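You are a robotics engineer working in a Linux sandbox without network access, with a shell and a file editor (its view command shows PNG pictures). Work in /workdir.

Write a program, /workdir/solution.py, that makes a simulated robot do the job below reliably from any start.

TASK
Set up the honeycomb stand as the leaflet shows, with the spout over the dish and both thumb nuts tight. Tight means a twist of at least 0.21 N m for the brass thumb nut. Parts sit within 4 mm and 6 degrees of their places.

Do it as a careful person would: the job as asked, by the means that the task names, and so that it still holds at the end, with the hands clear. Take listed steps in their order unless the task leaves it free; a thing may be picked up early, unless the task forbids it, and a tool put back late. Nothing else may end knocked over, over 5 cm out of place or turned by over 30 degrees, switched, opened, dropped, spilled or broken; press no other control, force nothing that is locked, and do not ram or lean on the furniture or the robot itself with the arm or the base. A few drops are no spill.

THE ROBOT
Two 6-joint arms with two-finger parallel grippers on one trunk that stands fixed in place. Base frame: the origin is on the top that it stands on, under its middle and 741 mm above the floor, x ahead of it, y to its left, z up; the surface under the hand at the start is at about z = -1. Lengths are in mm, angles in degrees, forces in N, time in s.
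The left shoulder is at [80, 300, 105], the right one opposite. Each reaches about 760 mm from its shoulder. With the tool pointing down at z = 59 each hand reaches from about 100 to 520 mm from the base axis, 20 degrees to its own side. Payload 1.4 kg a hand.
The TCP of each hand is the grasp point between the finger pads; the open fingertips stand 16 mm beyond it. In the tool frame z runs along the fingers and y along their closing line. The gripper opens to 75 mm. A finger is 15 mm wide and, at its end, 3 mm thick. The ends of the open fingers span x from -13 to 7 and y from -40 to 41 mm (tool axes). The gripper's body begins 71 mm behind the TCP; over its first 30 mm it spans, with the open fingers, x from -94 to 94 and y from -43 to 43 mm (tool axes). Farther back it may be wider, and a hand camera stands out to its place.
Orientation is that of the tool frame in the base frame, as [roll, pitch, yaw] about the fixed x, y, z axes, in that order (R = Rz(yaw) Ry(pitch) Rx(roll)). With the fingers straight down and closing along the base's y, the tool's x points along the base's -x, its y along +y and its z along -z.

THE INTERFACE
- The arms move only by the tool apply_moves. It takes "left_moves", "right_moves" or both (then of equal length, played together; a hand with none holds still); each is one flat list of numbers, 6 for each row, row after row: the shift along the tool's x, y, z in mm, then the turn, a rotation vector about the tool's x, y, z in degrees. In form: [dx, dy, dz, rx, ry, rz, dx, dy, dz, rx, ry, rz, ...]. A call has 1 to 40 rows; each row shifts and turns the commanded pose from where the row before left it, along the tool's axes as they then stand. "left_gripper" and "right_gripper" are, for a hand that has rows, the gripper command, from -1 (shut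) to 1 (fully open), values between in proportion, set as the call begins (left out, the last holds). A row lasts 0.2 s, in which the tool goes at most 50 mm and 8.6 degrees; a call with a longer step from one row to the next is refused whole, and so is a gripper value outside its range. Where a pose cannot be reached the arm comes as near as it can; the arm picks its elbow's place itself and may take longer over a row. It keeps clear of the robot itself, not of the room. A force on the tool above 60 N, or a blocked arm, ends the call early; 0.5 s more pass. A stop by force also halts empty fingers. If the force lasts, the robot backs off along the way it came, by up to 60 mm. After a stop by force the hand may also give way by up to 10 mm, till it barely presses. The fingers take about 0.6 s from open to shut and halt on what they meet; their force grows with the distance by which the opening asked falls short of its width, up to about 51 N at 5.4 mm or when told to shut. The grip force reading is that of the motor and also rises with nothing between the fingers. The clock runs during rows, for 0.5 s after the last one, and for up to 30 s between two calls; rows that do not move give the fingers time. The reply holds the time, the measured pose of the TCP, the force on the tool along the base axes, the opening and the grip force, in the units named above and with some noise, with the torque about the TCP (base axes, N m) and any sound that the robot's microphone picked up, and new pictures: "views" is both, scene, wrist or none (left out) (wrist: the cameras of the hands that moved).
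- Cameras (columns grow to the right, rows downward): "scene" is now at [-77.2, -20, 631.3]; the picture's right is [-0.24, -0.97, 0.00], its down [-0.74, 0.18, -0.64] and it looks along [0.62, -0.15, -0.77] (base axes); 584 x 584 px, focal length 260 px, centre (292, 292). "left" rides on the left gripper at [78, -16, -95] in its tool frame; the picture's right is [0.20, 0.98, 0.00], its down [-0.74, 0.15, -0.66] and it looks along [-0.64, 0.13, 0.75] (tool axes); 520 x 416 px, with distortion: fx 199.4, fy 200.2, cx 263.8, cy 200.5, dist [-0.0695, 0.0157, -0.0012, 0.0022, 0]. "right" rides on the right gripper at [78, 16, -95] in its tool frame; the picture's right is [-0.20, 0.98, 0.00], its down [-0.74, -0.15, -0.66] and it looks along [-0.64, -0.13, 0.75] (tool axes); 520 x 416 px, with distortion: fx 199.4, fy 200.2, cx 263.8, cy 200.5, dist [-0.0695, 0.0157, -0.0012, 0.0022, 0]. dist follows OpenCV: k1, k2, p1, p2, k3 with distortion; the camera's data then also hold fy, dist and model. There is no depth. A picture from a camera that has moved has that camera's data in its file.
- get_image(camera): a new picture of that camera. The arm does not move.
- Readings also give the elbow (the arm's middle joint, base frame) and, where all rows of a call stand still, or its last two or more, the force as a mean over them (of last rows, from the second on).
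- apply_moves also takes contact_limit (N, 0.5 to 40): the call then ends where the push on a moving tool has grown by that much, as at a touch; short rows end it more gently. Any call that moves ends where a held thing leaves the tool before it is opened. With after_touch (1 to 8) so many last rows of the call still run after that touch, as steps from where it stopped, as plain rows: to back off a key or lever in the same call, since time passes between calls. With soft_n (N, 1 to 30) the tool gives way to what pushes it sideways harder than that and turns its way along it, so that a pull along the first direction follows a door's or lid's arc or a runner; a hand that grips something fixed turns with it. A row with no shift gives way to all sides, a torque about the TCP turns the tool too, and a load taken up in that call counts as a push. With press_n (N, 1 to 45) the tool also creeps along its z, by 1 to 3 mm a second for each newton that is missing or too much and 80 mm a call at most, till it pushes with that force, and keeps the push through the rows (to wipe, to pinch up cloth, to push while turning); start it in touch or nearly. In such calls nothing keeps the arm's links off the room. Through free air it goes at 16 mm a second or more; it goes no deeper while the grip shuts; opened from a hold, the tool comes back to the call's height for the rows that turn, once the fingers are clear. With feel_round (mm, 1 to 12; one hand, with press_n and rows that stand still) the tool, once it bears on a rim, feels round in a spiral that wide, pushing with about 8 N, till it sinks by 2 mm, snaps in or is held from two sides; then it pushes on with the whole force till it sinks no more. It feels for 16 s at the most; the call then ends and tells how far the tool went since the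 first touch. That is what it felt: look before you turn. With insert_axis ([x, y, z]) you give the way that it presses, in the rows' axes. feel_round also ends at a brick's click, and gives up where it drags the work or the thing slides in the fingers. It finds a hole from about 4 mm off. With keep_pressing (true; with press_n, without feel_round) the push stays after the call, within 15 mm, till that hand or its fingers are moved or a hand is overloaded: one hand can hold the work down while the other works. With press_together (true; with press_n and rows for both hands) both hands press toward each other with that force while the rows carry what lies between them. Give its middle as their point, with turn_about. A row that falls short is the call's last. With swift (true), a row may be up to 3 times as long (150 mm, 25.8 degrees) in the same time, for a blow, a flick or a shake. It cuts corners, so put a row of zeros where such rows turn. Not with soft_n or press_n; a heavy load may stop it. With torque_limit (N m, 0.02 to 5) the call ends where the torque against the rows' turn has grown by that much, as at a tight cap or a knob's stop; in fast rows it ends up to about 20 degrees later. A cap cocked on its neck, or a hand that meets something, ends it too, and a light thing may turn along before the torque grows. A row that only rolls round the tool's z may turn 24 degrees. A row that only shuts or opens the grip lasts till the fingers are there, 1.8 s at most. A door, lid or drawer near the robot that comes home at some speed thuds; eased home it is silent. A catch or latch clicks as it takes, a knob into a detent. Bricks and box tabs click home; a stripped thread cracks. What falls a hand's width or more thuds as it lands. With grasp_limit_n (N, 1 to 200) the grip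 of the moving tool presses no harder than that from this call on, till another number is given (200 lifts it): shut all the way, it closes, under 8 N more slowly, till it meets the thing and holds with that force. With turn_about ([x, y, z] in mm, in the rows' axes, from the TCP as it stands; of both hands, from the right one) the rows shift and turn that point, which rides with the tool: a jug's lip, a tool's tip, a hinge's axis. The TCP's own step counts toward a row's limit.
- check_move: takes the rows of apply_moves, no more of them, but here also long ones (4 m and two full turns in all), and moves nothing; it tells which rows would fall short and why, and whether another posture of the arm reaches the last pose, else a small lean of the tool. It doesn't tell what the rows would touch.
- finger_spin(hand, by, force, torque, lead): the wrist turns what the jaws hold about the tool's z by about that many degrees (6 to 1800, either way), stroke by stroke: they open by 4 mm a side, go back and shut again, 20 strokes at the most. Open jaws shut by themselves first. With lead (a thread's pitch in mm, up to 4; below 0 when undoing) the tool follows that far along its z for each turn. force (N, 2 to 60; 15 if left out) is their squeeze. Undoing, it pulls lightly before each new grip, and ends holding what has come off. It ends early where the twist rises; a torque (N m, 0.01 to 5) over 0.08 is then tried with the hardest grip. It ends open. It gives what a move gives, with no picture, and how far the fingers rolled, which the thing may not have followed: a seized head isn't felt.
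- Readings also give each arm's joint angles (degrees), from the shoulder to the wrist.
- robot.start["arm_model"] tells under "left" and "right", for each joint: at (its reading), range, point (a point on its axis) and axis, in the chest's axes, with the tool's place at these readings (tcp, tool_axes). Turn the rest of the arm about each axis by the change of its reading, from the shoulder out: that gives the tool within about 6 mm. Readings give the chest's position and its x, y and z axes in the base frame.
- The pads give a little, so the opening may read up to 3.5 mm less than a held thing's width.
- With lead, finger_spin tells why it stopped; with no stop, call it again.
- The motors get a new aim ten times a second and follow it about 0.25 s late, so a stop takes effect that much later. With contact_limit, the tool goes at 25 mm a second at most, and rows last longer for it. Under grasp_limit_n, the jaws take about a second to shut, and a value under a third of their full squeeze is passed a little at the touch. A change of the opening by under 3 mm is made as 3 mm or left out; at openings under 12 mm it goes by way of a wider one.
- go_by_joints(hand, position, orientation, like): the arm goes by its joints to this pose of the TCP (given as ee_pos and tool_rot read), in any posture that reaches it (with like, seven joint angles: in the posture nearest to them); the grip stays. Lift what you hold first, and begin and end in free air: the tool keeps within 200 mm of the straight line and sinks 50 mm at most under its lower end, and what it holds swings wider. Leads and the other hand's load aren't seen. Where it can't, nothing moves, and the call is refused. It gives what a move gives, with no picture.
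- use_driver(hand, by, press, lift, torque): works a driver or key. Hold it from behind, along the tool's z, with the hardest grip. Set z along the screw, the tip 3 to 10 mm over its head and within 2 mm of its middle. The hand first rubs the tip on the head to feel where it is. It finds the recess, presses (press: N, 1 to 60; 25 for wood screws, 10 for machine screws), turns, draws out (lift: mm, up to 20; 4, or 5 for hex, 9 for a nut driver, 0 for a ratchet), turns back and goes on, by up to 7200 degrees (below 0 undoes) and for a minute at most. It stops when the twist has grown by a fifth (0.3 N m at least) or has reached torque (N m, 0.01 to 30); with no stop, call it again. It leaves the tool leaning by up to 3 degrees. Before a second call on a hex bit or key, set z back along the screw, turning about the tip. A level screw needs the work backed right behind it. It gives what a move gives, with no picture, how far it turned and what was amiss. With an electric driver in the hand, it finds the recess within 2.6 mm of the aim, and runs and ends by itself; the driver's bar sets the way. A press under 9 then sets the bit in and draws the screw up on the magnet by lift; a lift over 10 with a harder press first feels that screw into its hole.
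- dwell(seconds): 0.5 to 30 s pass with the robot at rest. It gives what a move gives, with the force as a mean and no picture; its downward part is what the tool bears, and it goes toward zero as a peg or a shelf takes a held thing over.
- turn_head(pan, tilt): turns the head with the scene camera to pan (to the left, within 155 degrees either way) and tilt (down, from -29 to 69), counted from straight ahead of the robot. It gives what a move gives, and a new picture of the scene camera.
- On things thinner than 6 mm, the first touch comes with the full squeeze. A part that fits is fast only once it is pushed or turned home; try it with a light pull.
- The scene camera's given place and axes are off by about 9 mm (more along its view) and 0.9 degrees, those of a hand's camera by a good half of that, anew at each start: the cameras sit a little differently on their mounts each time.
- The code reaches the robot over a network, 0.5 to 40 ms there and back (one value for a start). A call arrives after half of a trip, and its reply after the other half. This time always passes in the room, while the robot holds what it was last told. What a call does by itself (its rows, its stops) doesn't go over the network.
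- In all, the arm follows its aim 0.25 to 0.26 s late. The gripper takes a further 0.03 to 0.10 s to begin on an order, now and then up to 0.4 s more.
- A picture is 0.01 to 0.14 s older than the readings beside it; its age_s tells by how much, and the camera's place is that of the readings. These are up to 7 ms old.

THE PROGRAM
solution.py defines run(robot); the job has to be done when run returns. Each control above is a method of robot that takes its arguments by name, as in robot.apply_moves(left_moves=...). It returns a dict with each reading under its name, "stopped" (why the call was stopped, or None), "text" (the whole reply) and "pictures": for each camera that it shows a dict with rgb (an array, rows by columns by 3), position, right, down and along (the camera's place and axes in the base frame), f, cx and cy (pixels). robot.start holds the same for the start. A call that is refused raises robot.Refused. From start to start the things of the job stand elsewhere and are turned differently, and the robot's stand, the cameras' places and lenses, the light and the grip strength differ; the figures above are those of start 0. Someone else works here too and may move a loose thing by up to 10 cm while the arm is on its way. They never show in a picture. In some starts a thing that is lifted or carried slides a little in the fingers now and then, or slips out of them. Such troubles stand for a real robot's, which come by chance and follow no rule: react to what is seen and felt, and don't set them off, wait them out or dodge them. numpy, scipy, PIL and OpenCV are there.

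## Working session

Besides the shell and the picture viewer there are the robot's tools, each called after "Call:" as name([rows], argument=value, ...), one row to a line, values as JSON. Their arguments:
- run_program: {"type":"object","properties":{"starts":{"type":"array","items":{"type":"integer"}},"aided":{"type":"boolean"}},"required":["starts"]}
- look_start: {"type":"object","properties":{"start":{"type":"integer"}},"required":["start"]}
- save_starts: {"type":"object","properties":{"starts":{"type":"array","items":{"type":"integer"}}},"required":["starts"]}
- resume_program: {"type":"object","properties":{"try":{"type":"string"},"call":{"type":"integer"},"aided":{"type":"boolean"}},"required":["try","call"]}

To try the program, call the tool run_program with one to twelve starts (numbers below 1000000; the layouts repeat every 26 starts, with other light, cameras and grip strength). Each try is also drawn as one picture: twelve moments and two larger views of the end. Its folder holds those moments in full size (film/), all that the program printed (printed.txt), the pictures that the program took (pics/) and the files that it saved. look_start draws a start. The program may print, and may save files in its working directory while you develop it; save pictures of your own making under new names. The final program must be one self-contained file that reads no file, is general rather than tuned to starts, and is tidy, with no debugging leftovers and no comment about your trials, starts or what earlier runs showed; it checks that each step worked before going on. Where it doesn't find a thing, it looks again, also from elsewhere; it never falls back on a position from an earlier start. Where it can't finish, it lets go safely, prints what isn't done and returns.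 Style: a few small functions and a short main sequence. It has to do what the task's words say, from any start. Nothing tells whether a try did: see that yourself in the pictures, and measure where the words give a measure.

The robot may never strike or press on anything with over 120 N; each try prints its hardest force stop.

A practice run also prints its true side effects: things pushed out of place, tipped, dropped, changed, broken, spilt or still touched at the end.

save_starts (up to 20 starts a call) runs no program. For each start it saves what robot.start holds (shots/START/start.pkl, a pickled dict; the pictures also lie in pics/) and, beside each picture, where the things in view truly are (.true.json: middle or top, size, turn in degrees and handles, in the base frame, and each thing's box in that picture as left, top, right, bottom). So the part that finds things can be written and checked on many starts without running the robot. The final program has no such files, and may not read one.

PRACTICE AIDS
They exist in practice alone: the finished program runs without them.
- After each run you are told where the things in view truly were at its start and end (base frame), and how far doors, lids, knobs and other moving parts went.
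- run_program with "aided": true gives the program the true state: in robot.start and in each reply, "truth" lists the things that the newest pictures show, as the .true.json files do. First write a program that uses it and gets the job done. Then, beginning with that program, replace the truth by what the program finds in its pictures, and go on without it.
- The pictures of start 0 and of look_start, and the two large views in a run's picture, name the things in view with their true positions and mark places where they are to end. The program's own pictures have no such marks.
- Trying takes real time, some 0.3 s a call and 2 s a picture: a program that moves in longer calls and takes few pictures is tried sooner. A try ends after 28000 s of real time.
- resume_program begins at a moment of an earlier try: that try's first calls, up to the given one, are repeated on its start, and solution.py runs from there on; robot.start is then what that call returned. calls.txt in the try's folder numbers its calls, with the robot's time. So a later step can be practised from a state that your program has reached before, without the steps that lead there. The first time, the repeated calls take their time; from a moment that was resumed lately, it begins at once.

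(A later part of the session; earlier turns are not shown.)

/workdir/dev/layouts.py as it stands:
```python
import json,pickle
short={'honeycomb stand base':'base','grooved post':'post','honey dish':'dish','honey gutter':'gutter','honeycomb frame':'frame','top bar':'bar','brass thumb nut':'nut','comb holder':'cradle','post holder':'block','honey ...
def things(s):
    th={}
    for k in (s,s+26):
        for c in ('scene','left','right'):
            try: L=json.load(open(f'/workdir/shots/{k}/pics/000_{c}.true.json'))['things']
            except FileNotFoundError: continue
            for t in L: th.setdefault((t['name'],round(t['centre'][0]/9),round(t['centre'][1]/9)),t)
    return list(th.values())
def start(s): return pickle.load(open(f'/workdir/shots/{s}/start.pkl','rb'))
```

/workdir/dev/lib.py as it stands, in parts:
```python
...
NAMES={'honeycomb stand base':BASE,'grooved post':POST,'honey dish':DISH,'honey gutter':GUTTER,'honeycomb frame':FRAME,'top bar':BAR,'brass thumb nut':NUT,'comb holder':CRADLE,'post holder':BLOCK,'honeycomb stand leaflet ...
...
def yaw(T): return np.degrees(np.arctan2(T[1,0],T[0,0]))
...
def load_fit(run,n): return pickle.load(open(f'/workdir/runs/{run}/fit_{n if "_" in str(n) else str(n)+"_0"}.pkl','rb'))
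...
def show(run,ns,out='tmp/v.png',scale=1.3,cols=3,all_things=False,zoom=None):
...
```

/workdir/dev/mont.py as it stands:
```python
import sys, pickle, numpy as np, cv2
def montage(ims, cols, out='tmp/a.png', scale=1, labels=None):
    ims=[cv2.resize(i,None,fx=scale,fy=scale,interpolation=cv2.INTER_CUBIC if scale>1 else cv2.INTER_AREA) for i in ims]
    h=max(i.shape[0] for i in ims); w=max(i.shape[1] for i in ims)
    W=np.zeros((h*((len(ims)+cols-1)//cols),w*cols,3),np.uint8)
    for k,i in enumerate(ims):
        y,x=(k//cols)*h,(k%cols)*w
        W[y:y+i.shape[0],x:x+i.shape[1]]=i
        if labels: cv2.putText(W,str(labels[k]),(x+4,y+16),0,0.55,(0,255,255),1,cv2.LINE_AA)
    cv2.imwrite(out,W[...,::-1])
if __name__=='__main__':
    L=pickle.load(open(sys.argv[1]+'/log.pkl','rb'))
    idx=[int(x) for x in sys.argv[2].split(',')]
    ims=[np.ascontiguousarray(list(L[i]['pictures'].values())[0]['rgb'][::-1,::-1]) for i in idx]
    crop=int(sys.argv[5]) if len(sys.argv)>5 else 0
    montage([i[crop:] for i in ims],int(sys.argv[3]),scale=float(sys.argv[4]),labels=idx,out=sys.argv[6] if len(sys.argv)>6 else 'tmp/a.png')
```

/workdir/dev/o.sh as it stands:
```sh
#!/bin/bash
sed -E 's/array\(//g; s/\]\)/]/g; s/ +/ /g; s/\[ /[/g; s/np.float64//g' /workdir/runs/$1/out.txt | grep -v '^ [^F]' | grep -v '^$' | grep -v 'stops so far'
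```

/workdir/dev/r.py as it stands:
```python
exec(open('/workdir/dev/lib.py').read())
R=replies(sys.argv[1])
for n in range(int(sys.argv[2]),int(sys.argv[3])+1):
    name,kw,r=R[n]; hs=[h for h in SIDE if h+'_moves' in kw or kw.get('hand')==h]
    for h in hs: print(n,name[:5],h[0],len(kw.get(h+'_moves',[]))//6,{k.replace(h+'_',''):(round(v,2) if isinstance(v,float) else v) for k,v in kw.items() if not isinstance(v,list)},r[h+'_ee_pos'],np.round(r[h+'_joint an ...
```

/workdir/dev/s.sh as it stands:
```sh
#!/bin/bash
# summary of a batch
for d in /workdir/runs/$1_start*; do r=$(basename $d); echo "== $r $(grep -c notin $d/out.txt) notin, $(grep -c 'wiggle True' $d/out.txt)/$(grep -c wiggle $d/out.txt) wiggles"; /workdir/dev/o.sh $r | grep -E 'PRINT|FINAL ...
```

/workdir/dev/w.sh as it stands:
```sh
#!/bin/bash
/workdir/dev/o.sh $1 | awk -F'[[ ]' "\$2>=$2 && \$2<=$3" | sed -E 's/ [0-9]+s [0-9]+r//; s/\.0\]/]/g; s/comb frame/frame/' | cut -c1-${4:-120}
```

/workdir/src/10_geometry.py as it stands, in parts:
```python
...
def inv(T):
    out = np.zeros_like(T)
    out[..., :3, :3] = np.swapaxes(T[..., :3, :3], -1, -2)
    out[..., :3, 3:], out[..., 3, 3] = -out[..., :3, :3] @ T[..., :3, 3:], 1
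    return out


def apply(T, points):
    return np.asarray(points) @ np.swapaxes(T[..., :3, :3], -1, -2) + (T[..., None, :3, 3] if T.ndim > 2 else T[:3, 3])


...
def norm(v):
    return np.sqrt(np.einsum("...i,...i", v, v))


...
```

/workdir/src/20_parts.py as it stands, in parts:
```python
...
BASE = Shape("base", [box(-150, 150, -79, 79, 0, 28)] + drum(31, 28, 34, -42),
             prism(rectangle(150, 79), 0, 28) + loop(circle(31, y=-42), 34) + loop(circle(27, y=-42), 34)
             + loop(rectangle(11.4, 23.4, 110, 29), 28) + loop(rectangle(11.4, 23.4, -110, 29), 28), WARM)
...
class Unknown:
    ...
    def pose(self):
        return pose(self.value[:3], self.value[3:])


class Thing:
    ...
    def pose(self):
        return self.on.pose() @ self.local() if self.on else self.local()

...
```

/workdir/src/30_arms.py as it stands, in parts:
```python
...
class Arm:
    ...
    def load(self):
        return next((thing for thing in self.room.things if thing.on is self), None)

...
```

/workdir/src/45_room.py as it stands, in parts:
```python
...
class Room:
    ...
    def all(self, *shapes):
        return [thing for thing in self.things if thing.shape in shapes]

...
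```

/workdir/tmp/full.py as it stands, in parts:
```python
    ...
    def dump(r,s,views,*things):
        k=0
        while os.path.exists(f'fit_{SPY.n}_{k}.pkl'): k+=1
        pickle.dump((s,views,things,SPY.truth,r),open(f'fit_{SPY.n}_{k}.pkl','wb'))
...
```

Call:
run_program(starts=[261,262,263,264,269,271,272,273,274,275,276,277], aided=true)

```text
start 261: the program ran to its end; ended at 2012 s after 697 calls; force stops 0; side effects: none; picture: runs/040_start261/film.png
truly, at the start (base frame, mm): honeycomb stand base middle [355.0, -239.0, 12.0], turned -85.0 degrees; grooved post middle [121.0, 6.0, 100.0], turned -154.0 degrees; grooved post middle [190.0, -175.0, 100.0], turned -99.0 degrees; honey dish middle [261.0, -511.0, 13.0], turned -178.0 degrees; honey gutter middle [506.0, -560.0, 6.0], turned -84.0 degrees; honeycomb frame middle [414.0, 82.0, 51.0], turned -74.0 degrees; top bar middle [387.0, -534.0, 1.0], turned -74.0 degrees; brass thumb nut middle [482.0, -178.0, 3.0], turned 24.0 degrees; brass thumb nut middle [189.0, -621.0, 3.0], turned 109.0 degrees; comb holder middle [414.0, 82.0, 6.0], turned -74.0 degrees; honeycomb stand leaflet middle [648.0, -292.0, 128.0], turned -83.0 degrees; post holder middle [282.0, 34.0, 9.0], turned -84.0 degrees
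truly, at the end (base frame, mm): honeycomb stand base middle [355.0, -239.0, 12.0], turned -85.0 degrees; grooved post middle [374.0, -127.0, 109.0], turned -86.0 degrees; grooved post middle [393.0, -346.0, 109.0], turned 95.0 degrees; honey dish middle [314.0, -242.0, 40.0], turned -128.0 degrees; honey gutter middle [362.0, -239.0, 81.0], turned -85.0 degrees; honeycomb frame middle [384.0, -237.0, 142.0], turned -85.0 degrees; top bar middle [383.0, -237.0, 200.0], turned 95.0 degrees; brass thumb nut middle [393.0, -349.0, 214.0], turned -94.0 degrees; brass thumb nut middle [374.0, -123.0, 214.0], turned 102.0 degrees

start 262: the program ran to its end; ended at 2016 s after 688 calls; force stops 0; side effects: none; picture: runs/040_start262/film.png
truly, at the start (base frame, mm): honeycomb stand base middle [263.0, 57.0, 9.0], turned -91.0 degrees; grooved post middle [132.0, 361.0, 96.0], turned 80.0 degrees; grooved post middle [81.0, 124.0, 96.0], turned 64.0 degrees; honey dish middle [31.0, -125.0, 9.0], turned -134.0 degrees; honey gutter middle [492.0, -333.0, 3.0], turned 51.0 degrees; honeycomb frame middle [403.0, 386.0, 48.0], turned -94.0 degrees; top bar middle [224.0, -261.0, -2.0], turned -103.0 degrees; brass thumb nut middle [434.0, 72.0, 0.0], turned 28.0 degrees; brass thumb nut middle [438.0, -35.0, 0.0], turned -175.0 degrees; comb holder middle [403.0, 386.0, 3.0], turned -94.0 degrees; post holder middle [235.0, 352.0, 6.0], turned -89.0 degrees; honeycomb stand leaflet middle [579.0, 70.0, 124.0], turned -86.0 degrees
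truly, at the end (base frame, mm): honeycomb stand base middle [263.0, 57.0, 9.0], turned -91.0 degrees; grooved post middle [295.0, 166.0, 105.0], turned -92.0 degrees; grooved post middle [289.0, -53.0, 105.0], turned 89.0 degrees; honey dish middle [221.0, 58.0, 36.0], turned -15.0 degrees; honey gutter middle [272.0, 57.0, 78.0], turned -91.0 degrees; honeycomb frame middle [292.0, 57.0, 139.0], turned 88.0 degrees; top bar middle [292.0, 57.0, 197.0], turned -91.0 degrees; brass thumb nut middle [295.0, 170.0, 211.0], turned 66.0 degrees; brass thumb nut middle [289.0, -56.0, 211.0], turned 167.0 degrees; post holder middle [235.0, 352.0, 6.0], turned -89.0 degrees

start 263: the program ran to its end; ended at 1686 s after 606 calls; force stops 0; side effects: none; picture: runs/040_start263/film.png
truly, at the start (base frame, mm): honeycomb stand base middle [307.0, -211.0, 13.0], turned -100.0 degrees; grooved post middle [151.0, 37.0, 100.0], turned 2.0 degrees; grooved post middle [119.0, -25.0, 100.0], turned 2.0 degrees; honey dish middle [222.0, -515.0, 13.0], turned 128.0 degrees; honey gutter middle [440.0, -524.0, 7.0], turned -104.0 degrees; honeycomb frame middle [412.0, 122.0, 52.0], turned -101.0 degrees; top bar middle [317.0, -606.0, 2.0], turned -96.0 degrees; brass thumb nut middle [166.0, -93.0, 4.0], turned 161.0 degrees; brass thumb nut middle [300.0, -419.0, 4.0], turned 140.0 degrees; comb holder middle [412.0, 122.0, 7.0], turned -101.0 degrees; post holder middle [291.0, 96.0, 10.0], turned -90.0 degrees; honeycomb stand leaflet middle [628.0, -156.0, 128.0], turned -89.0 degrees
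truly, at the end (base frame, mm): honeycomb stand base middle [307.0, -211.0, 13.0], turned -100.0 degrees; grooved post middle [355.0, -108.0, 109.0], turned -100.0 degrees; grooved post middle [316.0, -325.0, 109.0], turned 79.0 degrees; honey dish middle [267.0, -204.0, 40.0], turned -158.0 degrees; honey gutter middle [315.0, -213.0, 81.0], turned -100.0 degrees; honeycomb frame middle [336.0, -216.0, 142.0], turned -100.0 degrees; top bar middle [334.0, -215.0, 200.0], turned 80.0 degrees; brass thumb nut middle [356.0, -104.0, 214.0], turned 170.0 degrees; brass thumb nut middle [316.0, -328.0, 214.0], turned 106.0 degrees

start 264: the program ran to its end; ended at 1672 s after 605 calls; force stops 0; side effects: none; picture: runs/040_start264/film.png
truly, at the start (base frame, mm): honeycomb stand base middle [310.0, 244.0, 12.0], turned 169.0 degrees; grooved post middle [142.0, 604.0, 100.0], turned -105.0 degrees; grooved post middle [105.0, 482.0, 100.0], turned -16.0 degrees; honey dish middle [39.0, 106.0, 13.0], turned -122.0 degrees; honey gutter middle [508.0, -142.0, 6.0], turned 71.0 degrees; honeycomb frame middle [435.0, 516.0, 51.0], turned -83.0 degrees; top bar middle [246.0, -117.0, 1.0], turned 50.0 degrees; brass thumb nut middle [200.0, 65.0, 3.0], turned -47.0 degrees; brass thumb nut middle [338.0, 51.0, 3.0], turned -172.0 degrees; honeycomb stand leaflet middle [605.0, 253.0, 128.0], turned -95.0 degrees; comb holder middle [435.0, 516.0, 6.0], turned -83.0 degrees; post holder middle [282.0, 512.0, 9.0], turned -93.0 degrees
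truly, at the end (base frame, mm): honeycomb stand base middle [310.0, 244.0, 12.0], turned 168.0 degrees; grooved post middle [411.0, 194.0, 109.0], turned 168.0 degrees; grooved post middle [196.0, 238.0, 109.0], turned -12.0 degrees; honey gutter middle [308.0, 236.0, 81.0], turned 168.0 degrees; honeycomb frame middle [304.0, 217.0, 142.0], turned 169.0 degrees; top bar middle [304.0, 215.0, 200.0], turned 169.0 degrees; brass thumb nut middle [192.0, 238.0, 214.0], turned -69.0 degrees; brass thumb nut middle [415.0, 193.0, 214.0], turned 171.0 degrees; post holder middle [282.0, 512.0, 9.0], turned -93.0 degrees; comb holder middle [435.0, 516.0, 6.0], turned -83.0 degrees

start 269: the program ran to its end; ended at 2082 s after 716 calls; force stops 0; side effects: none; picture: runs/040_start269/film.png
truly, at the start (base frame, mm): honeycomb stand base middle [368.0, 36.0, 17.0], turned -97.0 degrees; grooved post middle [182.0, 78.0, 104.0], turned 56.0 degrees; grooved post middle [408.0, 451.0, 104.0], turned -83.0 degrees; honey dish middle [142.0, -21.0, 17.0], turned 176.0 degrees; honey gutter middle [462.0, -250.0, 11.0], turned 86.0 degrees; honeycomb frame middle [513.0, 302.0, 56.0], turned -96.0 degrees; top bar middle [185.0, -251.0, 6.0], turned 98.0 degrees; brass thumb nut middle [377.0, -198.0, 8.0], turned 130.0 degrees; brass thumb nut middle [232.0, 134.0, 8.0], turned -122.0 degrees; post holder middle [353.0, 330.0, 14.0], turned 83.0 degrees; comb holder middle [513.0, 302.0, 11.0], turned -96.0 degrees; honeycomb stand leaflet middle [659.0, 1.0, 132.0], turned -97.0 degrees
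truly, at the end (base frame, mm): honeycomb stand base middle [368.0, 36.0, 17.0], turned -97.0 degrees; grooved post middle [384.0, -76.0, 113.0], turned 82.0 degrees; grooved post middle [410.0, 141.0, 113.0], turned -98.0 degrees; honey dish middle [328.0, 43.0, 44.0], turned -99.0 degrees; honey gutter middle [376.0, 35.0, 85.0], turned -97.0 degrees; honeycomb frame middle [398.0, 32.0, 146.0], turned -97.0 degrees; top bar middle [397.0, 32.0, 205.0], turned -96.0 degrees; brass thumb nut middle [384.0, -80.0, 218.0], turned 152.0 degrees; brass thumb nut middle [411.0, 145.0, 219.0], turned 175.0 degrees

start 271: the program ran to its end; ended at 2236 s after 819 calls; force stops 0; side effects: none; picture: runs/040_start271/film.png
truly, at the start (base frame, mm): honeycomb stand base middle [389.0, -26.0, 8.0], turned 85.0 degrees; grooved post middle [203.0, 22.0, 96.0], turned -122.0 degrees; grooved post middle [381.0, 255.0, 96.0], turned 31.0 degrees; honey dish middle [239.0, -139.0, 8.0], turned 147.0 degrees; honey gutter middle [455.0, -319.0, 2.0], turned -86.0 degrees; honeycomb frame middle [469.0, 316.0, 47.0], turned -86.0 degrees; top bar middle [280.0, -368.0, -3.0], turned -102.0 degrees; brass thumb nut middle [581.0, -386.0, -1.0], turned 143.0 degrees; brass thumb nut middle [123.0, -194.0, -1.0], turned 122.0 degrees; post holder middle [293.0, 270.0, 5.0], turned -89.0 degrees; comb holder middle [469.0, 316.0, 2.0], turned -86.0 degrees; honeycomb stand leaflet middle [621.0, -69.0, 124.0], turned -91.0 degrees
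truly, at the end (base frame, mm): honeycomb stand base middle [389.0, -25.0, 8.0], turned 85.0 degrees; grooved post middle [351.0, -132.0, 105.0], turned 84.0 degrees; grooved post middle [369.0, 86.0, 105.0], turned -96.0 degrees; honey gutter middle [380.0, -25.0, 77.0], turned 85.0 degrees; honeycomb frame middle [360.0, -23.0, 138.0], turned 85.0 degrees; top bar middle [359.0, -22.0, 196.0], turned 85.0 degrees; brass thumb nut middle [369.0, 90.0, 210.0], turned 175.0 degrees; brass thumb nut middle [350.0, -136.0, 210.0], turned -140.0 degrees

start 272: the program ran to its end; ended at 2068 s after 761 calls; force stops 0; side effects: none; picture: runs/040_start272/film.png
truly, at the start (base frame, mm): honeycomb stand base middle [324.0, -63.0, 9.0], turned -10.0 degrees; grooved post middle [544.0, 190.0, 96.0], turned 53.0 degrees; grooved post middle [157.0, 148.0, 96.0], turned -3.0 degrees; honey gutter middle [663.0, -477.0, 3.0], turned -36.0 degrees; honeycomb frame middle [440.0, 223.0, 48.0], turned -83.0 degrees; top bar middle [305.0, -376.0, -2.0], turned -105.0 degrees; brass thumb nut middle [413.0, -321.0, 0.0], turned 136.0 degrees; brass thumb nut middle [488.0, -259.0, 0.0], turned -79.0 degrees; comb holder middle [440.0, 223.0, 3.0], turned -83.0 degrees; post holder middle [312.0, 178.0, 6.0], turned -86.0 degrees; honeycomb stand leaflet middle [636.0, -139.0, 124.0], turned -79.0 degrees
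truly, at the end (base frame, mm): honeycomb stand base middle [324.0, -63.0, 9.0], turned -10.0 degrees; grooved post middle [438.0, -53.0, 105.0], turned 169.0 degrees; grooved post middle [221.0, -16.0, 105.0], turned -11.0 degrees; honey dish middle [317.0, -103.0, 36.0], turned 115.0 degrees; honey gutter middle [326.0, -55.0, 78.0], turned -10.0 degrees; top bar middle [328.0, -33.0, 197.0], turned 170.0 degrees; brass thumb nut middle [217.0, -15.0, 211.0], turned 104.0 degrees; brass thumb nut middle [442.0, -54.0, 211.0], turned -119.0 degrees

start 273: the program ran to its end; ended at 1994 s after 697 calls; force stops 0; side effects: none; picture: runs/040_start273/film.png
truly, at the start (base frame, mm): honeycomb stand base middle [270.0, 117.0, 15.0], turned 92.0 degrees; grooved post middle [182.0, 337.0, 103.0], turned -15.0 degrees; grooved post middle [364.0, 342.0, 103.0], turned -149.0 degrees; honey dish middle [299.0, -268.0, 15.0], turned 28.0 degrees; honey gutter middle [526.0, -202.0, 9.0], turned -168.0 degrees; honeycomb frame middle [448.0, 435.0, 54.0], turned -79.0 degrees; top bar middle [374.0, -215.0, 4.0], turned -88.0 degrees; brass thumb nut middle [421.0, -391.0, 6.0], turned -4.0 degrees; brass thumb nut middle [226.0, -83.0, 6.0], turned 175.0 degrees; post holder middle [278.0, 384.0, 12.0], turned -86.0 degrees; comb holder middle [448.0, 435.0, 9.0], turned -79.0 degrees
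truly, at the end (base frame, mm): honeycomb stand base middle [270.0, 117.0, 15.0], turned 92.0 degrees; grooved post middle [237.0, 226.0, 112.0], turned -89.0 degrees; grooved post middle [245.0, 7.0, 112.0], turned 91.0 degrees; honey gutter middle [261.0, 116.0, 84.0], turned 92.0 degrees; honeycomb frame middle [241.0, 117.0, 145.0], turned 92.0 degrees; top bar middle [241.0, 116.0, 203.0], turned -88.0 degrees; brass thumb nut middle [245.0, 3.0, 217.0], turned 136.0 degrees; brass thumb nut middle [237.0, 230.0, 217.0], turned -144.0 degrees; post holder middle [278.0, 384.0, 12.0], turned -86.0 degrees; comb holder middle [448.0, 435.0, 9.0], turned -79.0 degrees

start 274: the program ran to its end; ended at 1982 s after 688 calls; force stops 0; side effects: none; picture: runs/040_start274/film.png
truly, at the start (base frame, mm): honeycomb stand base middle [339.0, 140.0, 15.0], turned -173.0 degrees; grooved post middle [172.0, 372.0, 103.0], turned 176.0 degrees; grooved post middle [555.0, 390.0, 103.0], turned 83.0 degrees; honey dish middle [94.0, -83.0, 15.0], turned 60.0 degrees; honey gutter middle [560.0, -221.0, 9.0], turned -10.0 degrees; honeycomb frame middle [396.0, 393.0, 54.0], turned -99.0 degrees; top bar middle [277.0, -276.0, 4.0], turned -90.0 degrees; brass thumb nut middle [367.0, -14.0, 6.0], turned 63.0 degrees; brass thumb nut middle [385.0, -116.0, 6.0], turned 10.0 degrees; comb holder middle [396.0, 393.0, 9.0], turned -99.0 degrees; post holder middle [274.0, 364.0, 12.0], turned -86.0 degrees; honeycomb stand leaflet middle [615.0, 126.0, 131.0], turned -89.0 degrees
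truly, at the end (base frame, mm): honeycomb stand base middle [339.0, 140.0, 15.0], turned -173.0 degrees; grooved post middle [233.0, 98.0, 112.0], turned 7.0 degrees; grooved post middle [452.0, 123.0, 112.0], turned -174.0 degrees; honey dish middle [335.0, 181.0, 43.0], turned 19.0 degrees; honey gutter middle [339.0, 132.0, 84.0], turned -173.0 degrees; honeycomb frame middle [342.0, 111.0, 145.0], turned -173.0 degrees; top bar middle [342.0, 111.0, 203.0], turned 7.0 degrees; brass thumb nut middle [229.0, 98.0, 217.0], turned -17.0 degrees; brass thumb nut middle [456.0, 124.0, 217.0], turned 5.0 degrees; post holder middle [274.0, 364.0, 12.0], turned -86.0 degrees; comb holder middle [389.0, 394.0, 9.0], turned -94.0 degrees

start 275: the program ran to its end; ended at 2116 s after 759 calls; force stops 0; side effects: none; picture: runs/040_start275/film.png
truly, at the start (base frame, mm): honeycomb stand base middle [233.0, -57.0, 14.0], turned -127.0 degrees; grooved post middle [215.0, 170.0, 102.0], turned 169.0 degrees; grooved post middle [374.0, 347.0, 102.0], turned -164.0 degrees; honey dish middle [175.0, -425.0, 14.0], turned -116.0 degrees; honey gutter middle [531.0, -444.0, 8.0], turned -169.0 degrees; honeycomb frame middle [481.0, 225.0, 53.0], turned -89.0 degrees; top bar middle [324.0, -383.0, 3.0], turned -72.0 degrees; brass thumb nut middle [218.0, -274.0, 5.0], turned -77.0 degrees; brass thumb nut middle [414.0, -183.0, 5.0], turned 66.0 degrees; post holder middle [333.0, 210.0, 11.0], turned -95.0 degrees; comb holder middle [481.0, 225.0, 8.0], turned -89.0 degrees; honeycomb stand leaflet middle [645.0, -17.0, 130.0], turned -91.0 degrees
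truly, at the end (base frame, mm): honeycomb stand base middle [233.0, -57.0, 14.0], turned -127.0 degrees; grooved post middle [190.0, -162.0, 111.0], turned 52.0 degrees; grooved post middle [322.0, 13.0, 111.0], turned -128.0 degrees; honey dish middle [200.0, -31.0, 41.0], turned 180.0 degrees; honey gutter middle [239.0, -62.0, 83.0], turned -127.0 degrees; honeycomb frame middle [256.0, -75.0, 144.0], turned -127.0 degrees; top bar middle [256.0, -74.0, 202.0], turned 54.0 degrees; brass thumb nut middle [188.0, -165.0, 216.0], turned -113.0 degrees; brass thumb nut middle [325.0, 16.0, 216.0], turned 16.0 degrees

start 276: the program ran to its end; ended at 1924 s after 681 calls; force stops 0; side effects: none; picture: runs/040_start276/film.png
truly, at the start (base frame, mm): honeycomb stand base middle [395.0, 205.0, 17.0], turned -78.0 degrees; grooved post middle [558.0, 480.0, 104.0], turned -162.0 degrees; grooved post middle [234.0, 187.0, 104.0], turned 89.0 degrees; honey dish middle [273.0, -111.0, 17.0], turned 87.0 degrees; honey gutter middle [485.0, -233.0, 11.0], turned -112.0 degrees; honeycomb frame middle [459.0, 510.0, 56.0], turned -90.0 degrees; top bar middle [357.0, -119.0, 6.0], turned -96.0 degrees; brass thumb nut middle [131.0, 52.0, 8.0], turned -69.0 degrees; brass thumb nut middle [244.0, -11.0, 8.0], turned -55.0 degrees; post holder middle [307.0, 495.0, 14.0], turned -92.0 degrees; comb holder middle [459.0, 510.0, 11.0], turned -90.0 degrees; honeycomb stand leaflet middle [632.0, 189.0, 132.0], turned -93.0 degrees
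truly, at the end (base frame, mm): honeycomb stand base middle [395.0, 205.0, 17.0], turned -78.0 degrees; grooved post middle [401.0, 318.0, 113.0], turned -79.0 degrees; grooved post middle [446.0, 104.0, 113.0], turned 101.0 degrees; honey dish middle [354.0, 197.0, 44.0], turned 106.0 degrees; honey gutter middle [403.0, 207.0, 85.0], turned -78.0 degrees; honeycomb frame middle [424.0, 211.0, 146.0], turned 102.0 degrees; top bar middle [422.0, 211.0, 204.0], turned 102.0 degrees; brass thumb nut middle [400.0, 322.0, 218.0], turned 67.0 degrees; brass thumb nut middle [447.0, 100.0, 218.0], turned -74.0 degrees; post holder middle [307.0, 495.0, 14.0], turned -92.0 degrees; comb holder middle [459.0, 510.0, 11.0], turned -90.0 degrees

start 277: the program ran to its end; ended at 1748 s after 628 calls; force stops 0; side effects: none; picture: runs/040_start277/film.png
truly, at the start (base frame, mm): honeycomb stand base middle [227.0, 42.0, 14.0], turned 134.0 degrees; grooved post middle [433.0, 29.0, 102.0], turned 119.0 degrees; grooved post middle [346.0, 354.0, 102.0], turned -2.0 degrees; honey dish middle [242.0, -186.0, 15.0], turned 14.0 degrees; honey gutter middle [531.0, -333.0, 8.0], turned -85.0 degrees; honeycomb frame middle [458.0, 295.0, 53.0], turned -85.0 degrees; top bar middle [347.0, -314.0, 3.0], turned -91.0 degrees; brass thumb nut middle [487.0, -57.0, 5.0], turned -97.0 degrees; brass thumb nut middle [488.0, -123.0, 5.0], turned 127.0 degrees; comb holder middle [458.0, 295.0, 8.0], turned -85.0 degrees; post holder middle [275.0, 306.0, 37.0], turned -84.0 degrees; honeycomb stand leaflet middle [648.0, 51.0, 130.0], turned -83.0 degrees
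truly, at the end (base frame, mm): honeycomb stand base middle [227.0, 42.0, 14.0], turned 134.0 degrees; grooved post middle [129.0, 100.0, 111.0], turned -46.0 degrees; grooved post middle [284.0, -57.0, 111.0], turned 134.0 degrees; honey gutter middle [220.0, 36.0, 83.0], turned 135.0 degrees; honeycomb frame middle [207.0, 22.0, 144.0], turned -45.0 degrees; top bar middle [206.0, 23.0, 202.0], turned 135.0 degrees; brass thumb nut middle [126.0, 103.0, 216.0], turned -96.0 degrees; brass thumb nut middle [286.0, -60.0, 216.0], turned 70.0 degrees; post holder middle [275.0, 306.0, 37.0], turned -84.0 degrees
```

```bash
cd /workdir; cp -r src bak/src_08; dev/s.sh 040 130 | grep -v FINAL; dev/s.sh 040 260 | grep FINAL | sed -n '5p;7p'
```

```text
== 040_start261 1 notin, 2/2 wiggles
[168 526s] PRINT gutter: the gutter is not where it was
[220 688s] found gutter [546.9 -660.5 11] up1
[233 734s] PRINT gutter: stopped in row 3 (right hand): the held thing left the tool
[285 891s] found gutter [547.4 -662.3 11] up1
== 040_start262 3 notin, 5/8 wiggles
[383 1194s] PRINT top bar: it does not sit right
== 040_start263 0 notin, 1/1 wiggles
== 040_start264 0 notin, 0/0 wiggles
== 040_start269 1 notin, 0/0 wiggles
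[357 1088s] PRINT thumb nut: stopped in row 6 (right hand): the held thing left the tool
[409 1252s] found thumb nut [384.2 -250.8 8] up-1
== 040_start271 20 notin, 0/18 wiggles
[253 714s] PRINT post: it does not go in
[344 958s] PRINT post: it does not go in
== 040_start272 12 notin, 3/12 wiggles
[307 883s] PRINT top bar: it slid in the fingers
[410 1132s] PRINT top bar: it does not go in
== 040_start273 0 notin, 0/0 wiggles
[337 1030s] PRINT thumb nut: the thumb nut is not where it was
[393 1200s] found thumb nut [151 -50.9 8] up1
== 040_start274 1 notin, 0/0 wiggles
[96 317s] TEXT left hand out of reach,  (row 21: the arm would meet the robot's body; short by 7 mm and 1 degrees)
[97 318s] PRINT post: out of reach
[112 392s] TEXT left hand out of reach,  (row 23: the arm would meet the robot's body; short by 2 mm and 3 degrees)
[113 393s] PRINT post: out of reach
== 040_start275 9 notin, 0/9 wiggles
[174 573s] PRINT post: no free path
[276 875s] PRINT post: it does not go in
== 040_start276 3 notin, 4/6 wiggles
[164 499s] PRINT post: no free path
== 040_start277 3 notin, 0/3 wiggles
[716 2082s] FINAL dish [-2.1 -40.6 44]y-2t0 | post [109.2 29.5 113]y179t0 [-109.3 28.9 113]y-1t0 | tter [0 8.1 85]y0t0 | rame [0.3 30.3 146]y0t0 | bar [0.4 29.3 205]y1t0 | nut [113.2 30 218]y-111t0 [-113.4 29.4 219]y-88t0
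[761 2068s] FINAL dish [0.1 -40.6 44]y125t0 | post [110.5 29.6 113]y179t0 [-109.6 28.4 113]y-1t0 | tter [0.6 8.2 86]y0t0 | rame [-0.1 29.4 147]y1t0 | bar [-1.3 30.2 205]y-180t0 | nut [-113.7 28.7 219]y114t0 [114.6 29.4 219]y-109t0
```

```bash
cd /workdir && dev/w.sh 040_start271 160 215 110 | grep -v 'conf base'; echo; dev/w.sh 040_start275 185 225 110 | grep -v 'conf base'; echo;  dev/w.sh 040_start272 280 345 110 | grep -v 'conf base'
```

```text
[164] settled [0.8 -0.3 23.7] [-108.9 28.6 137]y0t0 [109.8 29.7 114]y179t0
[167] wiggle False [3.5 -2.3 17.9] [-105.8 27.9 132]y1t1 [109.8 29.7 114]y179t0
[167] notin [3.5 -2.3 17.9] [-105.8 27.9 132]y1t1 [109.8 29.7 114]y179t0 
[169] conf post 2 [1.2] [-0.3 -1.8 2.7] 4.2
[172] settled [-0.2 1.1 23.2] [-108.3 32.7 138]y5t0 [109.8 29.7 114]y179t0
[175] wiggle False [-0.5 0.3 15.5] [-109.2 31.6 132]y5t1 [109.8 29.7 114]y179t0
[175] notin [-0.5 0.3 15.5] [-109.2 31.6 132]y5t1 [109.8 29.7 114]y179t0 
[177] conf post 2 [1.1] [-0.5 -0.0 0.1] 0.6
[181] settled [-0.3 -0.9 21.7] [-108.1 30.7 136]y4t1 [109.8 29.7 114]y179t0
[184] wiggle False [3.8 -3.3 16.6] [-103.9 29.1 132]y4t2 [109.8 29.7 114]y179t0
[184] notin [3.8 -3.3 16.6] [-103.9 29.1 132]y4t2 [109.8 29.7 114]y179t0 
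[193] conf post 4 [1] [1.0 0.4 -0.5] 0.9
[194] settled [1.0 1.8 23.9] [-107.1 30.8 138]y5t0 [109.8 29.7 114]y179t0
[197] wiggle False [2.4 -0.6 16.8] [-105.0 30.0 132]y5t1 [109.8 29.7 114]y179t0
[197] notin [2.4 -0.6 16.8] [-105.0 30.0 132]y5t1 [109.8 29.7 114]y179t0 
[199] conf post 2 [1.1] [-0.2 -0.1 0.2] 0.3
[201] settled [-2.1 0.4 22.1] [-110.2 31.5 137]y4t0 [109.8 29.7 114]y179t0
[204] wiggle False [0.4 -2.5 16.3] [-109.0 29.6 132]y4t1 [109.8 29.7 114]y179t0
[204] notin [0.4 -2.5 16.3] [-109.0 29.6 132]y4t1 [109.8 29.7 114]y179t0 
[206] conf post 2 [1.2] [-0.2 -0.0 0.1] 0.2
[212] settled [2.1 -0.1 21.7] [-106.0 29.9 136]y5t0 [109.8 29.7 114]y179t0
[215] wiggle False [6.8 -5.5 17] [-101.7 26.2 132]y5t1 [109.8 29.7 114]y179t0
[215] notin [6.8 -5.5 17] [-101.7 26.2 132]y5t1 [109.8 29.7 114]y179t0 

[187] conf post 4 [1] [2.8 -1.8 -1.7] 2.9
[189] settled [0.6 -0.3 23.5] [110.3 28.1 114]y179t0 [-107.9 30.2 135]y-1t0
[192] wiggle False [2.2 2.4 18.9] [110.3 28.1 114]y179t0 [-106.9 32.2 132]y-1t1
[192] notin [2.2 2.4 18.9] [110.3 28.1 114]y179t0 [-106.9 32.2 132]y-1t1 
[194] conf post 2 [1] [-0.7 1.0 0.4] 2.7
[196] settled [-1.0 0.0 22.6] [110.3 28.1 114]y179t0 [-109.1 31.8 135]y-3t1
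[199] wiggle False [0.4 7.3 17.8] [110.3 28.1 114]y179t0 [-108.3 37.4 132]y-3t1
[199] notin [0.4 7.3 17.8] [110.3 28.1 114]y179t0 [-108.3 37.4 132]y-3t1 
[201] conf post 2 [1] [0.1 -0.0 -0] 0.1
[205] settled [0.5 -1.4 23.1] [110.3 28.1 114]y179t0 [-109.3 30.4 136]y-3t1
[208] wiggle False [1.6 1.2 17.9] [110.3 28.1 114]y179t0 [-108.3 32.4 132]y-3t0
[208] notin [1.6 1.2 17.9] [110.3 28.1 114]y179t0 [-108.3 32.4 132]y-3t0 
[219] conf post 4 [0.9] [0.5 -0.8 -0.5] 1.9
[221] settled [1.6 1.9 23.7] [110.3 28.1 114]y179t0 [-109.1 31.8 136]y-1t1
[224] wiggle False [3.8 6.3 18.5] [110.3 28.1 114]y179t0 [-107.9 35.2 132]y0t1
[224] notin [3.8 6.3 18.5] [110.3 28.1 114]y179t0 [-107.9 35.2 132]y0t1 

[280] conf frame 2 [0.9] [0.2 0.2 -1.7] 1.1
[280] IN [0.7 -1.0 1.1] [1.2 27.6 147]y0t1 
[284] insp 2 0.9 [0.7 -0.8 1.1 0.0 -1.2 -1.5] [1.0 28.6 147]y0t0
[284] checkpoint top bar
[289] conf top bar 1 [1.3] [-2.2 0.1 -0] 0.1
[296] conf top bar 1 [1.2] [-9.4 0.6 -2.3] 1.3
[296] took right 35.3 [4.3 0.3 19.4]
[307] conf top bar 4 [1.3] [13.1 -0.4 16.2] 3.5
[307] PRINT top bar: it slid in the fingers
[308] checkpoint top bar
[316] conf top bar 4 [1.4] [0.3 0.0 0.1] 0.2
[317] settled [-0.3 0.1 22] [-2.3 30.1 226]y-180t1
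[320] wiggle True [-2.1 -0.5 12.6] [-3.1 28.9 216]y-180t4
[323] wiggle False [-1.2 -0.1 11.6] [-2.3 30.1 215]y-180t5
[323] notin [-1.2 -0.1 11.6] [-2.3 30.1 215]y-180t5 
[325] conf top bar 2 [1.3] [-1.9 0.2 -0.4] 4.9
[331] settled [-1.3 1.4 23] [-3.6 31.9 227]y-180t0
[334] wiggle False [-1.8 2.6 19.5] [-2.8 33.0 224]y-179t0
[334] notin [-1.8 2.6 19.5] [-2.8 33.0 224]y-179t0 
[336] conf top bar 2 [1.3] [1.5 -0.2 2.7] 0.5
[338] settled [-0.0 -1.6 21.7] [-3.1 28.9 226]y-180t0
[341] wiggle False [0.3 -1.4 19.3] [-2.3 30.1 224]y-180t1
[341] notin [0.3 -1.4 19.3] [-2.3 30.1 224]y-180t1 
```

```bash
cd /workdir && for b in 028 029 030 033 037 040; do echo -n "$b: "; for d in runs/${b}_*; do echo -n "$(grep -c notin $d/out.txt 2>/dev/null) "; done; echo; done; cat > tmp/a.py <<'E'
exec(open('dev/lib.py').read())
show('040_start271',['162_1','193_1'],scale=1.0,cols=4,zoom=(lambda r,t:apply(t[0].pose(),(0,0,60)),200,2))
for n in ('162_1','169_1','193_1'): print(load_fit('040_start271',n)[2][0].error.value)
E
ls runs/040_start271 | grep -E 'fit_1[56]' | tr '\n' ' '; python3 tmp/a.py
```

```text
028: 0 1 0 6 0 5 0 2 1 0  0 
029: 1 3 2 1 4 0 0 0 1 0 1 1 
030: 0 0 1 0 2 2 0 2 16 0 0 1 
033: 0 2 1 4 0 3 2 1 0 2 0 0 
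037: 0 0 0 5 1 1 1 4 0 0 0 4 
040: 1 3 0 0 1 20 12 0 1 9 3 3 
fit_158_0.pkl fit_158_1.pkl fit_169_0.pkl fit_169_1.pkl Traceback (most recent call last):
  File "/workdir/tmp/a.py", line 2, in <module>
    show('040_start271',['162_1','193_1'],scale=1.0,cols=4,zoom=(lambda r,t:apply(t[0].pose(),(0,0,60)),200,2))
    ~~~~^^^^^^^^^^^^^^^^^^^^^^^^^^^^^^^^^^^^^^^^^^^^^^^^^^^^^^^^^^^^^^^^^^^^^^^^^^^^^^^^^^^^^^^^^^^^^^^^^^^^^^^
  File "<string>", line 52, in show
  File "<string>", line 43, in load_fit
FileNotFoundError: [Errno 2] No such file or directory: '/workdir/runs/040_start271/fit_162_1.pkl'
```

```bash
cd /workdir && sed -i 's/162_1/158_1/g' tmp/a.py; python3 tmp/a.py; dev/w.sh 040_start271 135 160; python3 dev/r.py 040_start271 158 176 | cut -c1-130
```

```text
[-1.24  0.35  0.41  0.03  0.21 -0.6 ]
[-1.75 -0.62  3.18  2.63  0.69  2.72]
[-1.14 -0.45  2.8   2.09  0.48  2.09]
[138] conf post 2 [1.2] [0.2 -0.2 0] 0.6
[138] top 2 [1.0 71]
[138] top 2 [0.3 70]
[141] conf post 1 [0.8] [0.8 -1.1 -0] 1.5
[148] conf post 1 [1.2] [0.3 -0.8 2.5] 3.1
[148] took right 21.1 [-0.3 13.8 132.4]
[158] conf base 4 [1.2] [1.1 -0.5 0] 0.1
[158] conf post 4 [1] [-1.5 1.1 -2.1] 3.6
158 apply l 1 {'views': 'wrist'} [198.5, -57.7, 77.2] [81, -5, 0, 144, -5, 133, 105] F [0.1, -0.3, 1.1] w 59.5 0.1  
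159 apply r 4 {} [335.8, -125.3, 160.4] [41, -11, 0, 112, 45, 117, 42] F [-0.2, 0.5, 0.0] w 21.1 55.9  
160 apply r 1 {} [334.8, -124.5, 159.0] [42, -11, 0, 112, 46, 118, 43] F [-0.1, -0.4, -1.5] w 21.1 56.1  
161 apply r 1 {} [333.7, -124.4, 158.3] [42, -11, 0, 112, 46, 118, 43] F [1.0, 0.8, -1.7] w 21.1 56.1  
162 apply r 1 {} [333.8, -123.8, 159.0] [42, -11, 0, 112, 46, 117, 43] F [-0.6, -0.3, -0.8] w 21.1 55.9  
163 apply r 1 {} [333.8, -123.8, 159.0] [42, -11, 0, 112, 46, 117, 43] F [0.4, 0.0, 0.2] w 21.1 55.8  
164 apply r 1 {} [334.8, -123.2, 160.1] [42, -11, 0, 112, 46, 117, 43] F [-0.7, -0.5, -1.3] w 21.1 56.3  
165 apply r 3 {} [336.3, -122.7, 154.5] [41, -11, 0, 113, 44, 117, 43] F [-1.9, -0.1, 1.6] w 21.1 56.9  
166 apply r 9 {} [335.8, -121.9, 154.3] [42, -10, 0, 113, 45, 118, 43] F [0.0, 0.1, 1.3] w 21.1 56.4  
167 apply r 9 {} [335.9, -120.8, 154.3] [42, -11, 0, 114, 44, 117, 43] F [0.0, 1.1, 3.5] w 21.1 55.9  
168 apply r 4 {} [336.3, -121.9, 168.5] [42, -10, 0, 110, 48, 118, 43] F [0.3, -0.6, -1.1] w 21.1 55.9  
169 apply l 1 {'views': 'wrist'} [198.5, -57.7, 77.1] [81, -5, 0, 144, -5, 133, 105] F [-0.6, 0.3, 0.1] w 59.5 0.0  
169 apply r 1 {'views': 'wrist'} [336.3, -121.9, 168.5] [42, -10, 0, 110, 48, 118, 43] F [-1.0, 0.2, -1.8] w 21.1 56.4  
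170 apply r 3 {} [332.4, -122.6, 162.7] [42, -12, 0, 113, 45, 116, 39] F [1.0, 0.9, -0.1] w 21.1 56.1  
171 apply r 1 {} [331.4, -123.0, 160.8] [42, -12, 0, 114, 44, 116, 38] F [0.0, 0.6, -1.1] w 21.1 56.7  
172 apply r 1 {} [331.4, -123.5, 161.9] [41, -13, 0, 114, 44, 116, 38] F [1.3, 1.5, -0.2] w 21.1 55.8  
173 apply r 4 {} [331.7, -123.9, 155.0] [41, -13, 0, 116, 42, 116, 38] F [0.8, -1.0, -0.3] w 21.1 56.0  
174 apply r 9 {} [330.7, -123.7, 154.7] [42, -13, 0, 116, 42, 116, 39] F [0.5, -0.9, -1.0] w 21.1 56.1  
175 apply r 9 {} [331.1, -124.2, 154.2] [41, -13, 0, 116, 42, 116, 38] F [0.3, 1.9, 5.1] w 21.1 56.0  
176 apply r 4 {} [329.9, -125.2, 168.5] [41, -13, 0, 112, 46, 115, 38] F [-0.1, -0.1, -1.9] w 21.1 56.0  
```

View /workdir/tmp/v.png

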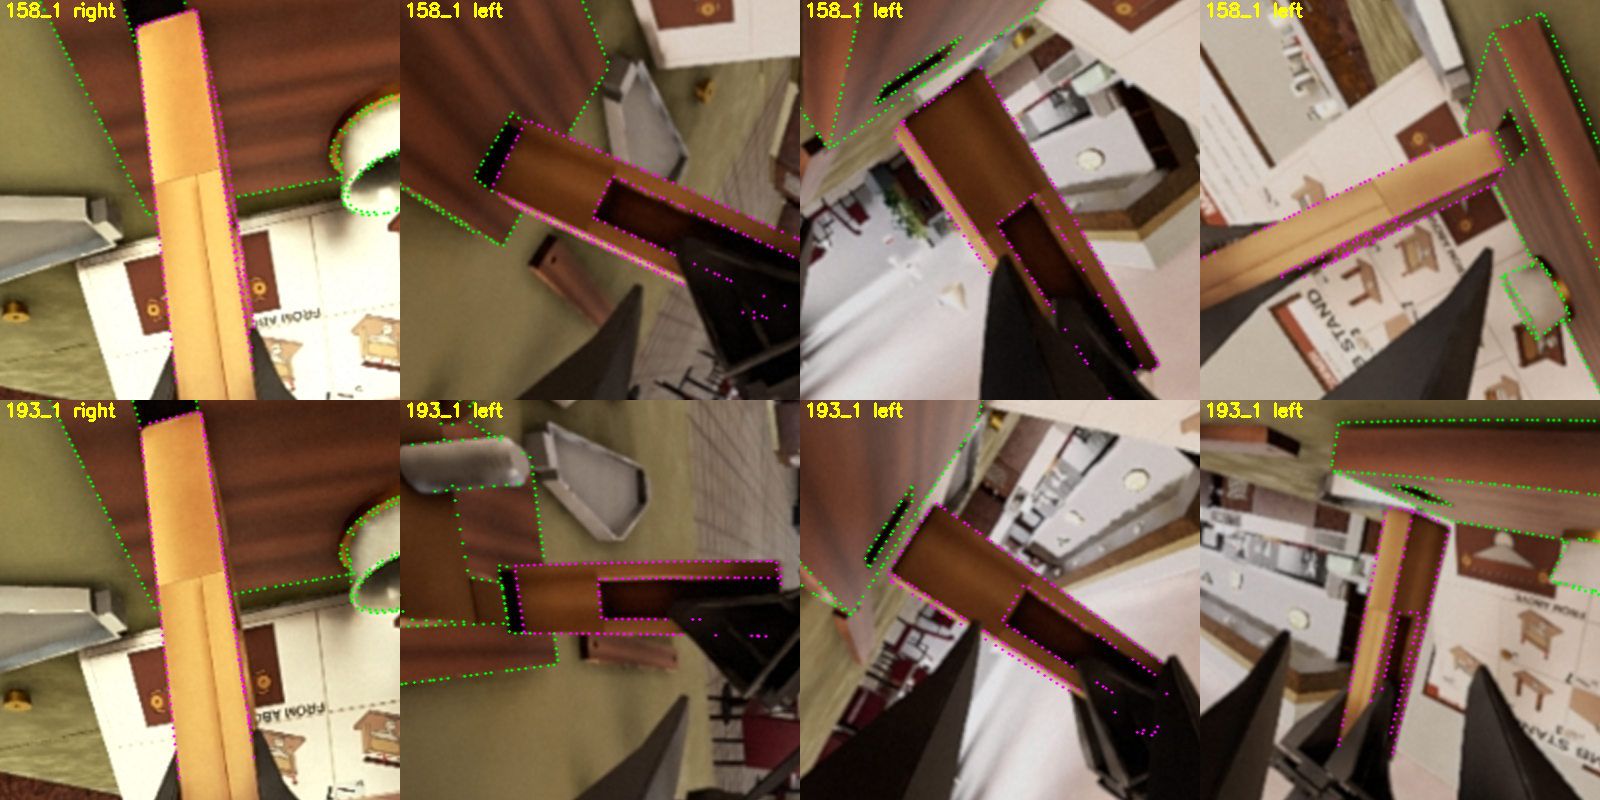

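```bash
cd /workdir && cat > tmp/ev.py <<'E'
exec(open('dev/lib.py').read())
def terr(room,views,things,tr):
    th=things[0]; b=[t for t in tr if 'stand base' in t['name']]
    if not b: return None
    B=inv(pose(b[0]['centre'][:2]+[b[0]['foot_top_z'][0]],b[0]['yaw']*Z)); E=inv(room.all(BASE)[0].pose())@th.pose(); c=apply(E,th.shape.centre)
    m=[t for t in tr if NAMES.get(t['name']) is th.shape]
    if not m: return None
    t=min(m,key=lambda t:norm(apply(B,t['centre'])-c))
    return np.r_[c-apply(B,t['centre']),((yaw(E)-t['yaw']+b[0]['yaw']+90)%180-90)*bool(th.shape.period)]
if __name__=='__main__':
  out=[]
  for f in sorted(glob.glob('runs/03[037]_*/fit_*_1.pkl')+glob.glob('runs/040_*/fit_*_1.pkl')):
    room,views,things,tr,res=pickle.load(open(f,'rb')); th=things[0]
    if isinstance(th.on,Arm) and len(things)>1:
        e=terr(room,views,things,tr)
        if e is not None: out.append((f,th.shape.name,len(views),e,th.error.value))
  pickle.dump(out,open('tmp/meas.pkl','wb'))
  for name in ('dish','post','gutter','comb frame','top bar','thumb nut'):
    for nv in (2,4):
        L=[o for o in out if o[1]==name and o[2]==nv]
        if L: E=np.abs([o[3] for o in L]); V=np.abs([o[4] for o in L]); print(name,nv,len(L),'err50',np.median(E,0).round(1),'90',np.percentile(E,90,0).round(1),'val68',np.percentile(V,68,0).round(1),'95',np.percentile(V,95,0).round(1))
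E
python3 tmp/ev.py
```

```text
dish 2 55 err50 [0.6 1.1 1.8 0. ] 90 [2.9 2.6 3.2 0. ] val68 [1.8 0.7 2.9 0.9 1.8 0.9] 95 [5.6 1.6 7.6 2.  6.4 2. ]
dish 4 48 err50 [0.3 1.  1.6 0. ] 90 [1.2 1.8 2.6 0. ] val68 [1.3 0.7 2.  0.6 0.8 0.8] 95 [3.6 1.2 4.7 1.  3.5 2.4]
post 2 145 err50 [1.  0.9 1.4 0.7] 90 [2.6 2.3 3.7 3.9] val68 [2.  0.6 2.3 1.1 0.8 0.9] 95 [6.5 1.  5.9 2.4 4.2 2.6]
post 4 111 err50 [0.4 0.7 1.3 0.4] 90 [1.5 1.6 2.5 1.9] val68 [1.5 0.5 2.  0.9 0.5 0.7] 95 [5.8 0.9 6.  2.3 2.7 2. ]
gutter 2 51 err50 [1.4 1.  0.9 0.6] 90 [3.5 2.8 2.  1.5] val68 [3.7 0.9 3.9 0.9 1.2 0.9] 95 [10.1  1.5  6.9  2.4  4.2  1.8]
gutter 4 46 err50 [0.6 0.6 0.4 0.4] 90 [1.7 1.3 1.1 0.9] val68 [2.8 0.7 3.1 0.4 0.6 0.5] 95 [7.  1.3 5.7 1.  1.9 1.7]
comb frame 2 52 err50 [1.4 0.7 0.7 0.6] 90 [4.9 1.9 1.8 1.3] val68 [3.9 0.4 3.7 0.7 1.7 1.1] 95 [6.  1.3 6.  1.3 6.6 3. ]
comb frame 4 47 err50 [0.5 0.8 0.9 0.4] 90 [1.  1.7 1.8 0.7] val68 [3.  0.5 2.8 0.5 0.7 0.5] 95 [5.9 1.  5.  0.9 3.9 0.8]
top bar 2 62 err50 [0.6 0.7 0.7 0.2] 90 [1.8 1.7 1.4 0.6] val68 [2.5 0.4 2.4 0.7 1.  0.5] 95 [ 5.6  0.8 16.5  1.6  9.5  1.1]
top bar 4 51 err50 [0.5 1.  0.8 0.3] 90 [1.2 1.8 1.5 0.6] val68 [2.1 0.3 2.3 0.6 0.4 0.4] 95 [ 4.8  0.6 13.8  0.9  3.4  0.7]
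thumb nut 2 5 err50 [0.2 1.1 0.8 0. ] 90 [0.5 1.6 1.5 0. ] val68 [2.6 0.3 3.2 0.3 1.9 0.5] 95 [3.3 0.5 4.2 0.4 2.5 0.6]
thumb nut 4 83 err50 [0.5 0.6 1.1 0. ] 90 [1.2 1.7 1.7 0. ] val68 [1.4 0.4 1.4 0.2 0.6 0.3] 95 [2.4 0.6 2.5 0.4 1.7 0.6]
```

```bash
cd /workdir && cat > tmp/att.py <<'E'
import re,glob,collections,numpy as np
S=collections.defaultdict(lambda:[0,0]); P=[]
for f in sorted(glob.glob('runs/02[89]*/out.txt')+glob.glob('runs/0[3-9]*/out.txt')):
    k=0
    for l in open(f):
        s=l.split('r]',1)[-1].strip()
        if s.startswith('checkpoint'): k=0; name=s[11:]
        if s.startswith('settled'): st=s; w=None
        if s.startswith('wiggle') and w is None: w=s
        if s.startswith(('IN','notin')):
            ok=s.startswith('IN'); key=(name,'first' if k==0 else 'anew' if k%3==0 else 'two' if k<3 else 'two+'); S[key][0]+=ok; S[key][1]+=1; k+=1
            if name=='post':
                m=re.findall(r'\[(\S+) (\S+) (\S+)\](?:y(-?\d+))?',st); tr=[x for x in m[1:] if float(x[2])>125]
                if tr: x,y,z,a=map(float,tr[0]); P.append((abs(x)-110,y-29.3,(a+90)%180-90,ok,w is not None and float(re.findall(r'\[(\S+) (\S+) (\S+)\]',w)[0][2])>-9))
for k in sorted(S): print(k,S[k],end='; ')
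P=np.array(P); r=np.hypot(P[:,0],P[:,1]); print()
for a,b in ((0,.7),(.7,1.2),(1.2,1.8),(1.8,2.5),(2.5,9)):
    for lo,hi in ((0,1.5),(1.5,9)):
        m=(r>=a)&(r<b)&(abs(P[:,2])>=lo)&(abs(P[:,2])<hi); print(a,b,'yaw',lo,m.sum(),'ok',int(P[m,3].sum()),'without wiggle',int((P[m,3]*(1-P[m,4])).sum()))
E
python3 tmp/att.py
```

```text
('comb frame', 'anew') [2, 2]; ('comb frame', 'first') [62, 68]; ('comb frame', 'two') [4, 8]; ('dish', 'first') [65, 71]; ('dish', 'two') [6, 7]; ('gutter', 'first') [63, 68]; ('gutter', 'two') [5, 6]; ('post', 'anew') [2, 18]; ('post', 'first') [126, 151]; ('post', 'two') [13, 43]; ('post', 'two+') [1, 28]; ('thumb nut', 'first') [119, 128]; ('thumb nut', 'two') [9, 12]; ('top bar', 'anew') [1, 4]; ('top bar', 'first') [63, 69]; ('top bar', 'two') [4, 11]; ('top bar', 'two+') [0, 6]; 
0 0.7 yaw 0 31 ok 29 without wiggle 25
0 0.7 yaw 1.5 1 ok 1 without wiggle 0
0.7 1.2 yaw 0 44 ok 40 without wiggle 35
0.7 1.2 yaw 1.5 2 ok 0 without wiggle 0
1.2 1.8 yaw 0 46 ok 40 without wiggle 35
1.2 1.8 yaw 1.5 10 ok 5 without wiggle 0
1.8 2.5 yaw 0 28 ok 20 without wiggle 16
1.8 2.5 yaw 1.5 10 ok 0 without wiggle 0
2.5 9 yaw 0 14 ok 6 without wiggle 4
2.5 9 yaw 1.5 15 ok 1 without wiggle 0
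```

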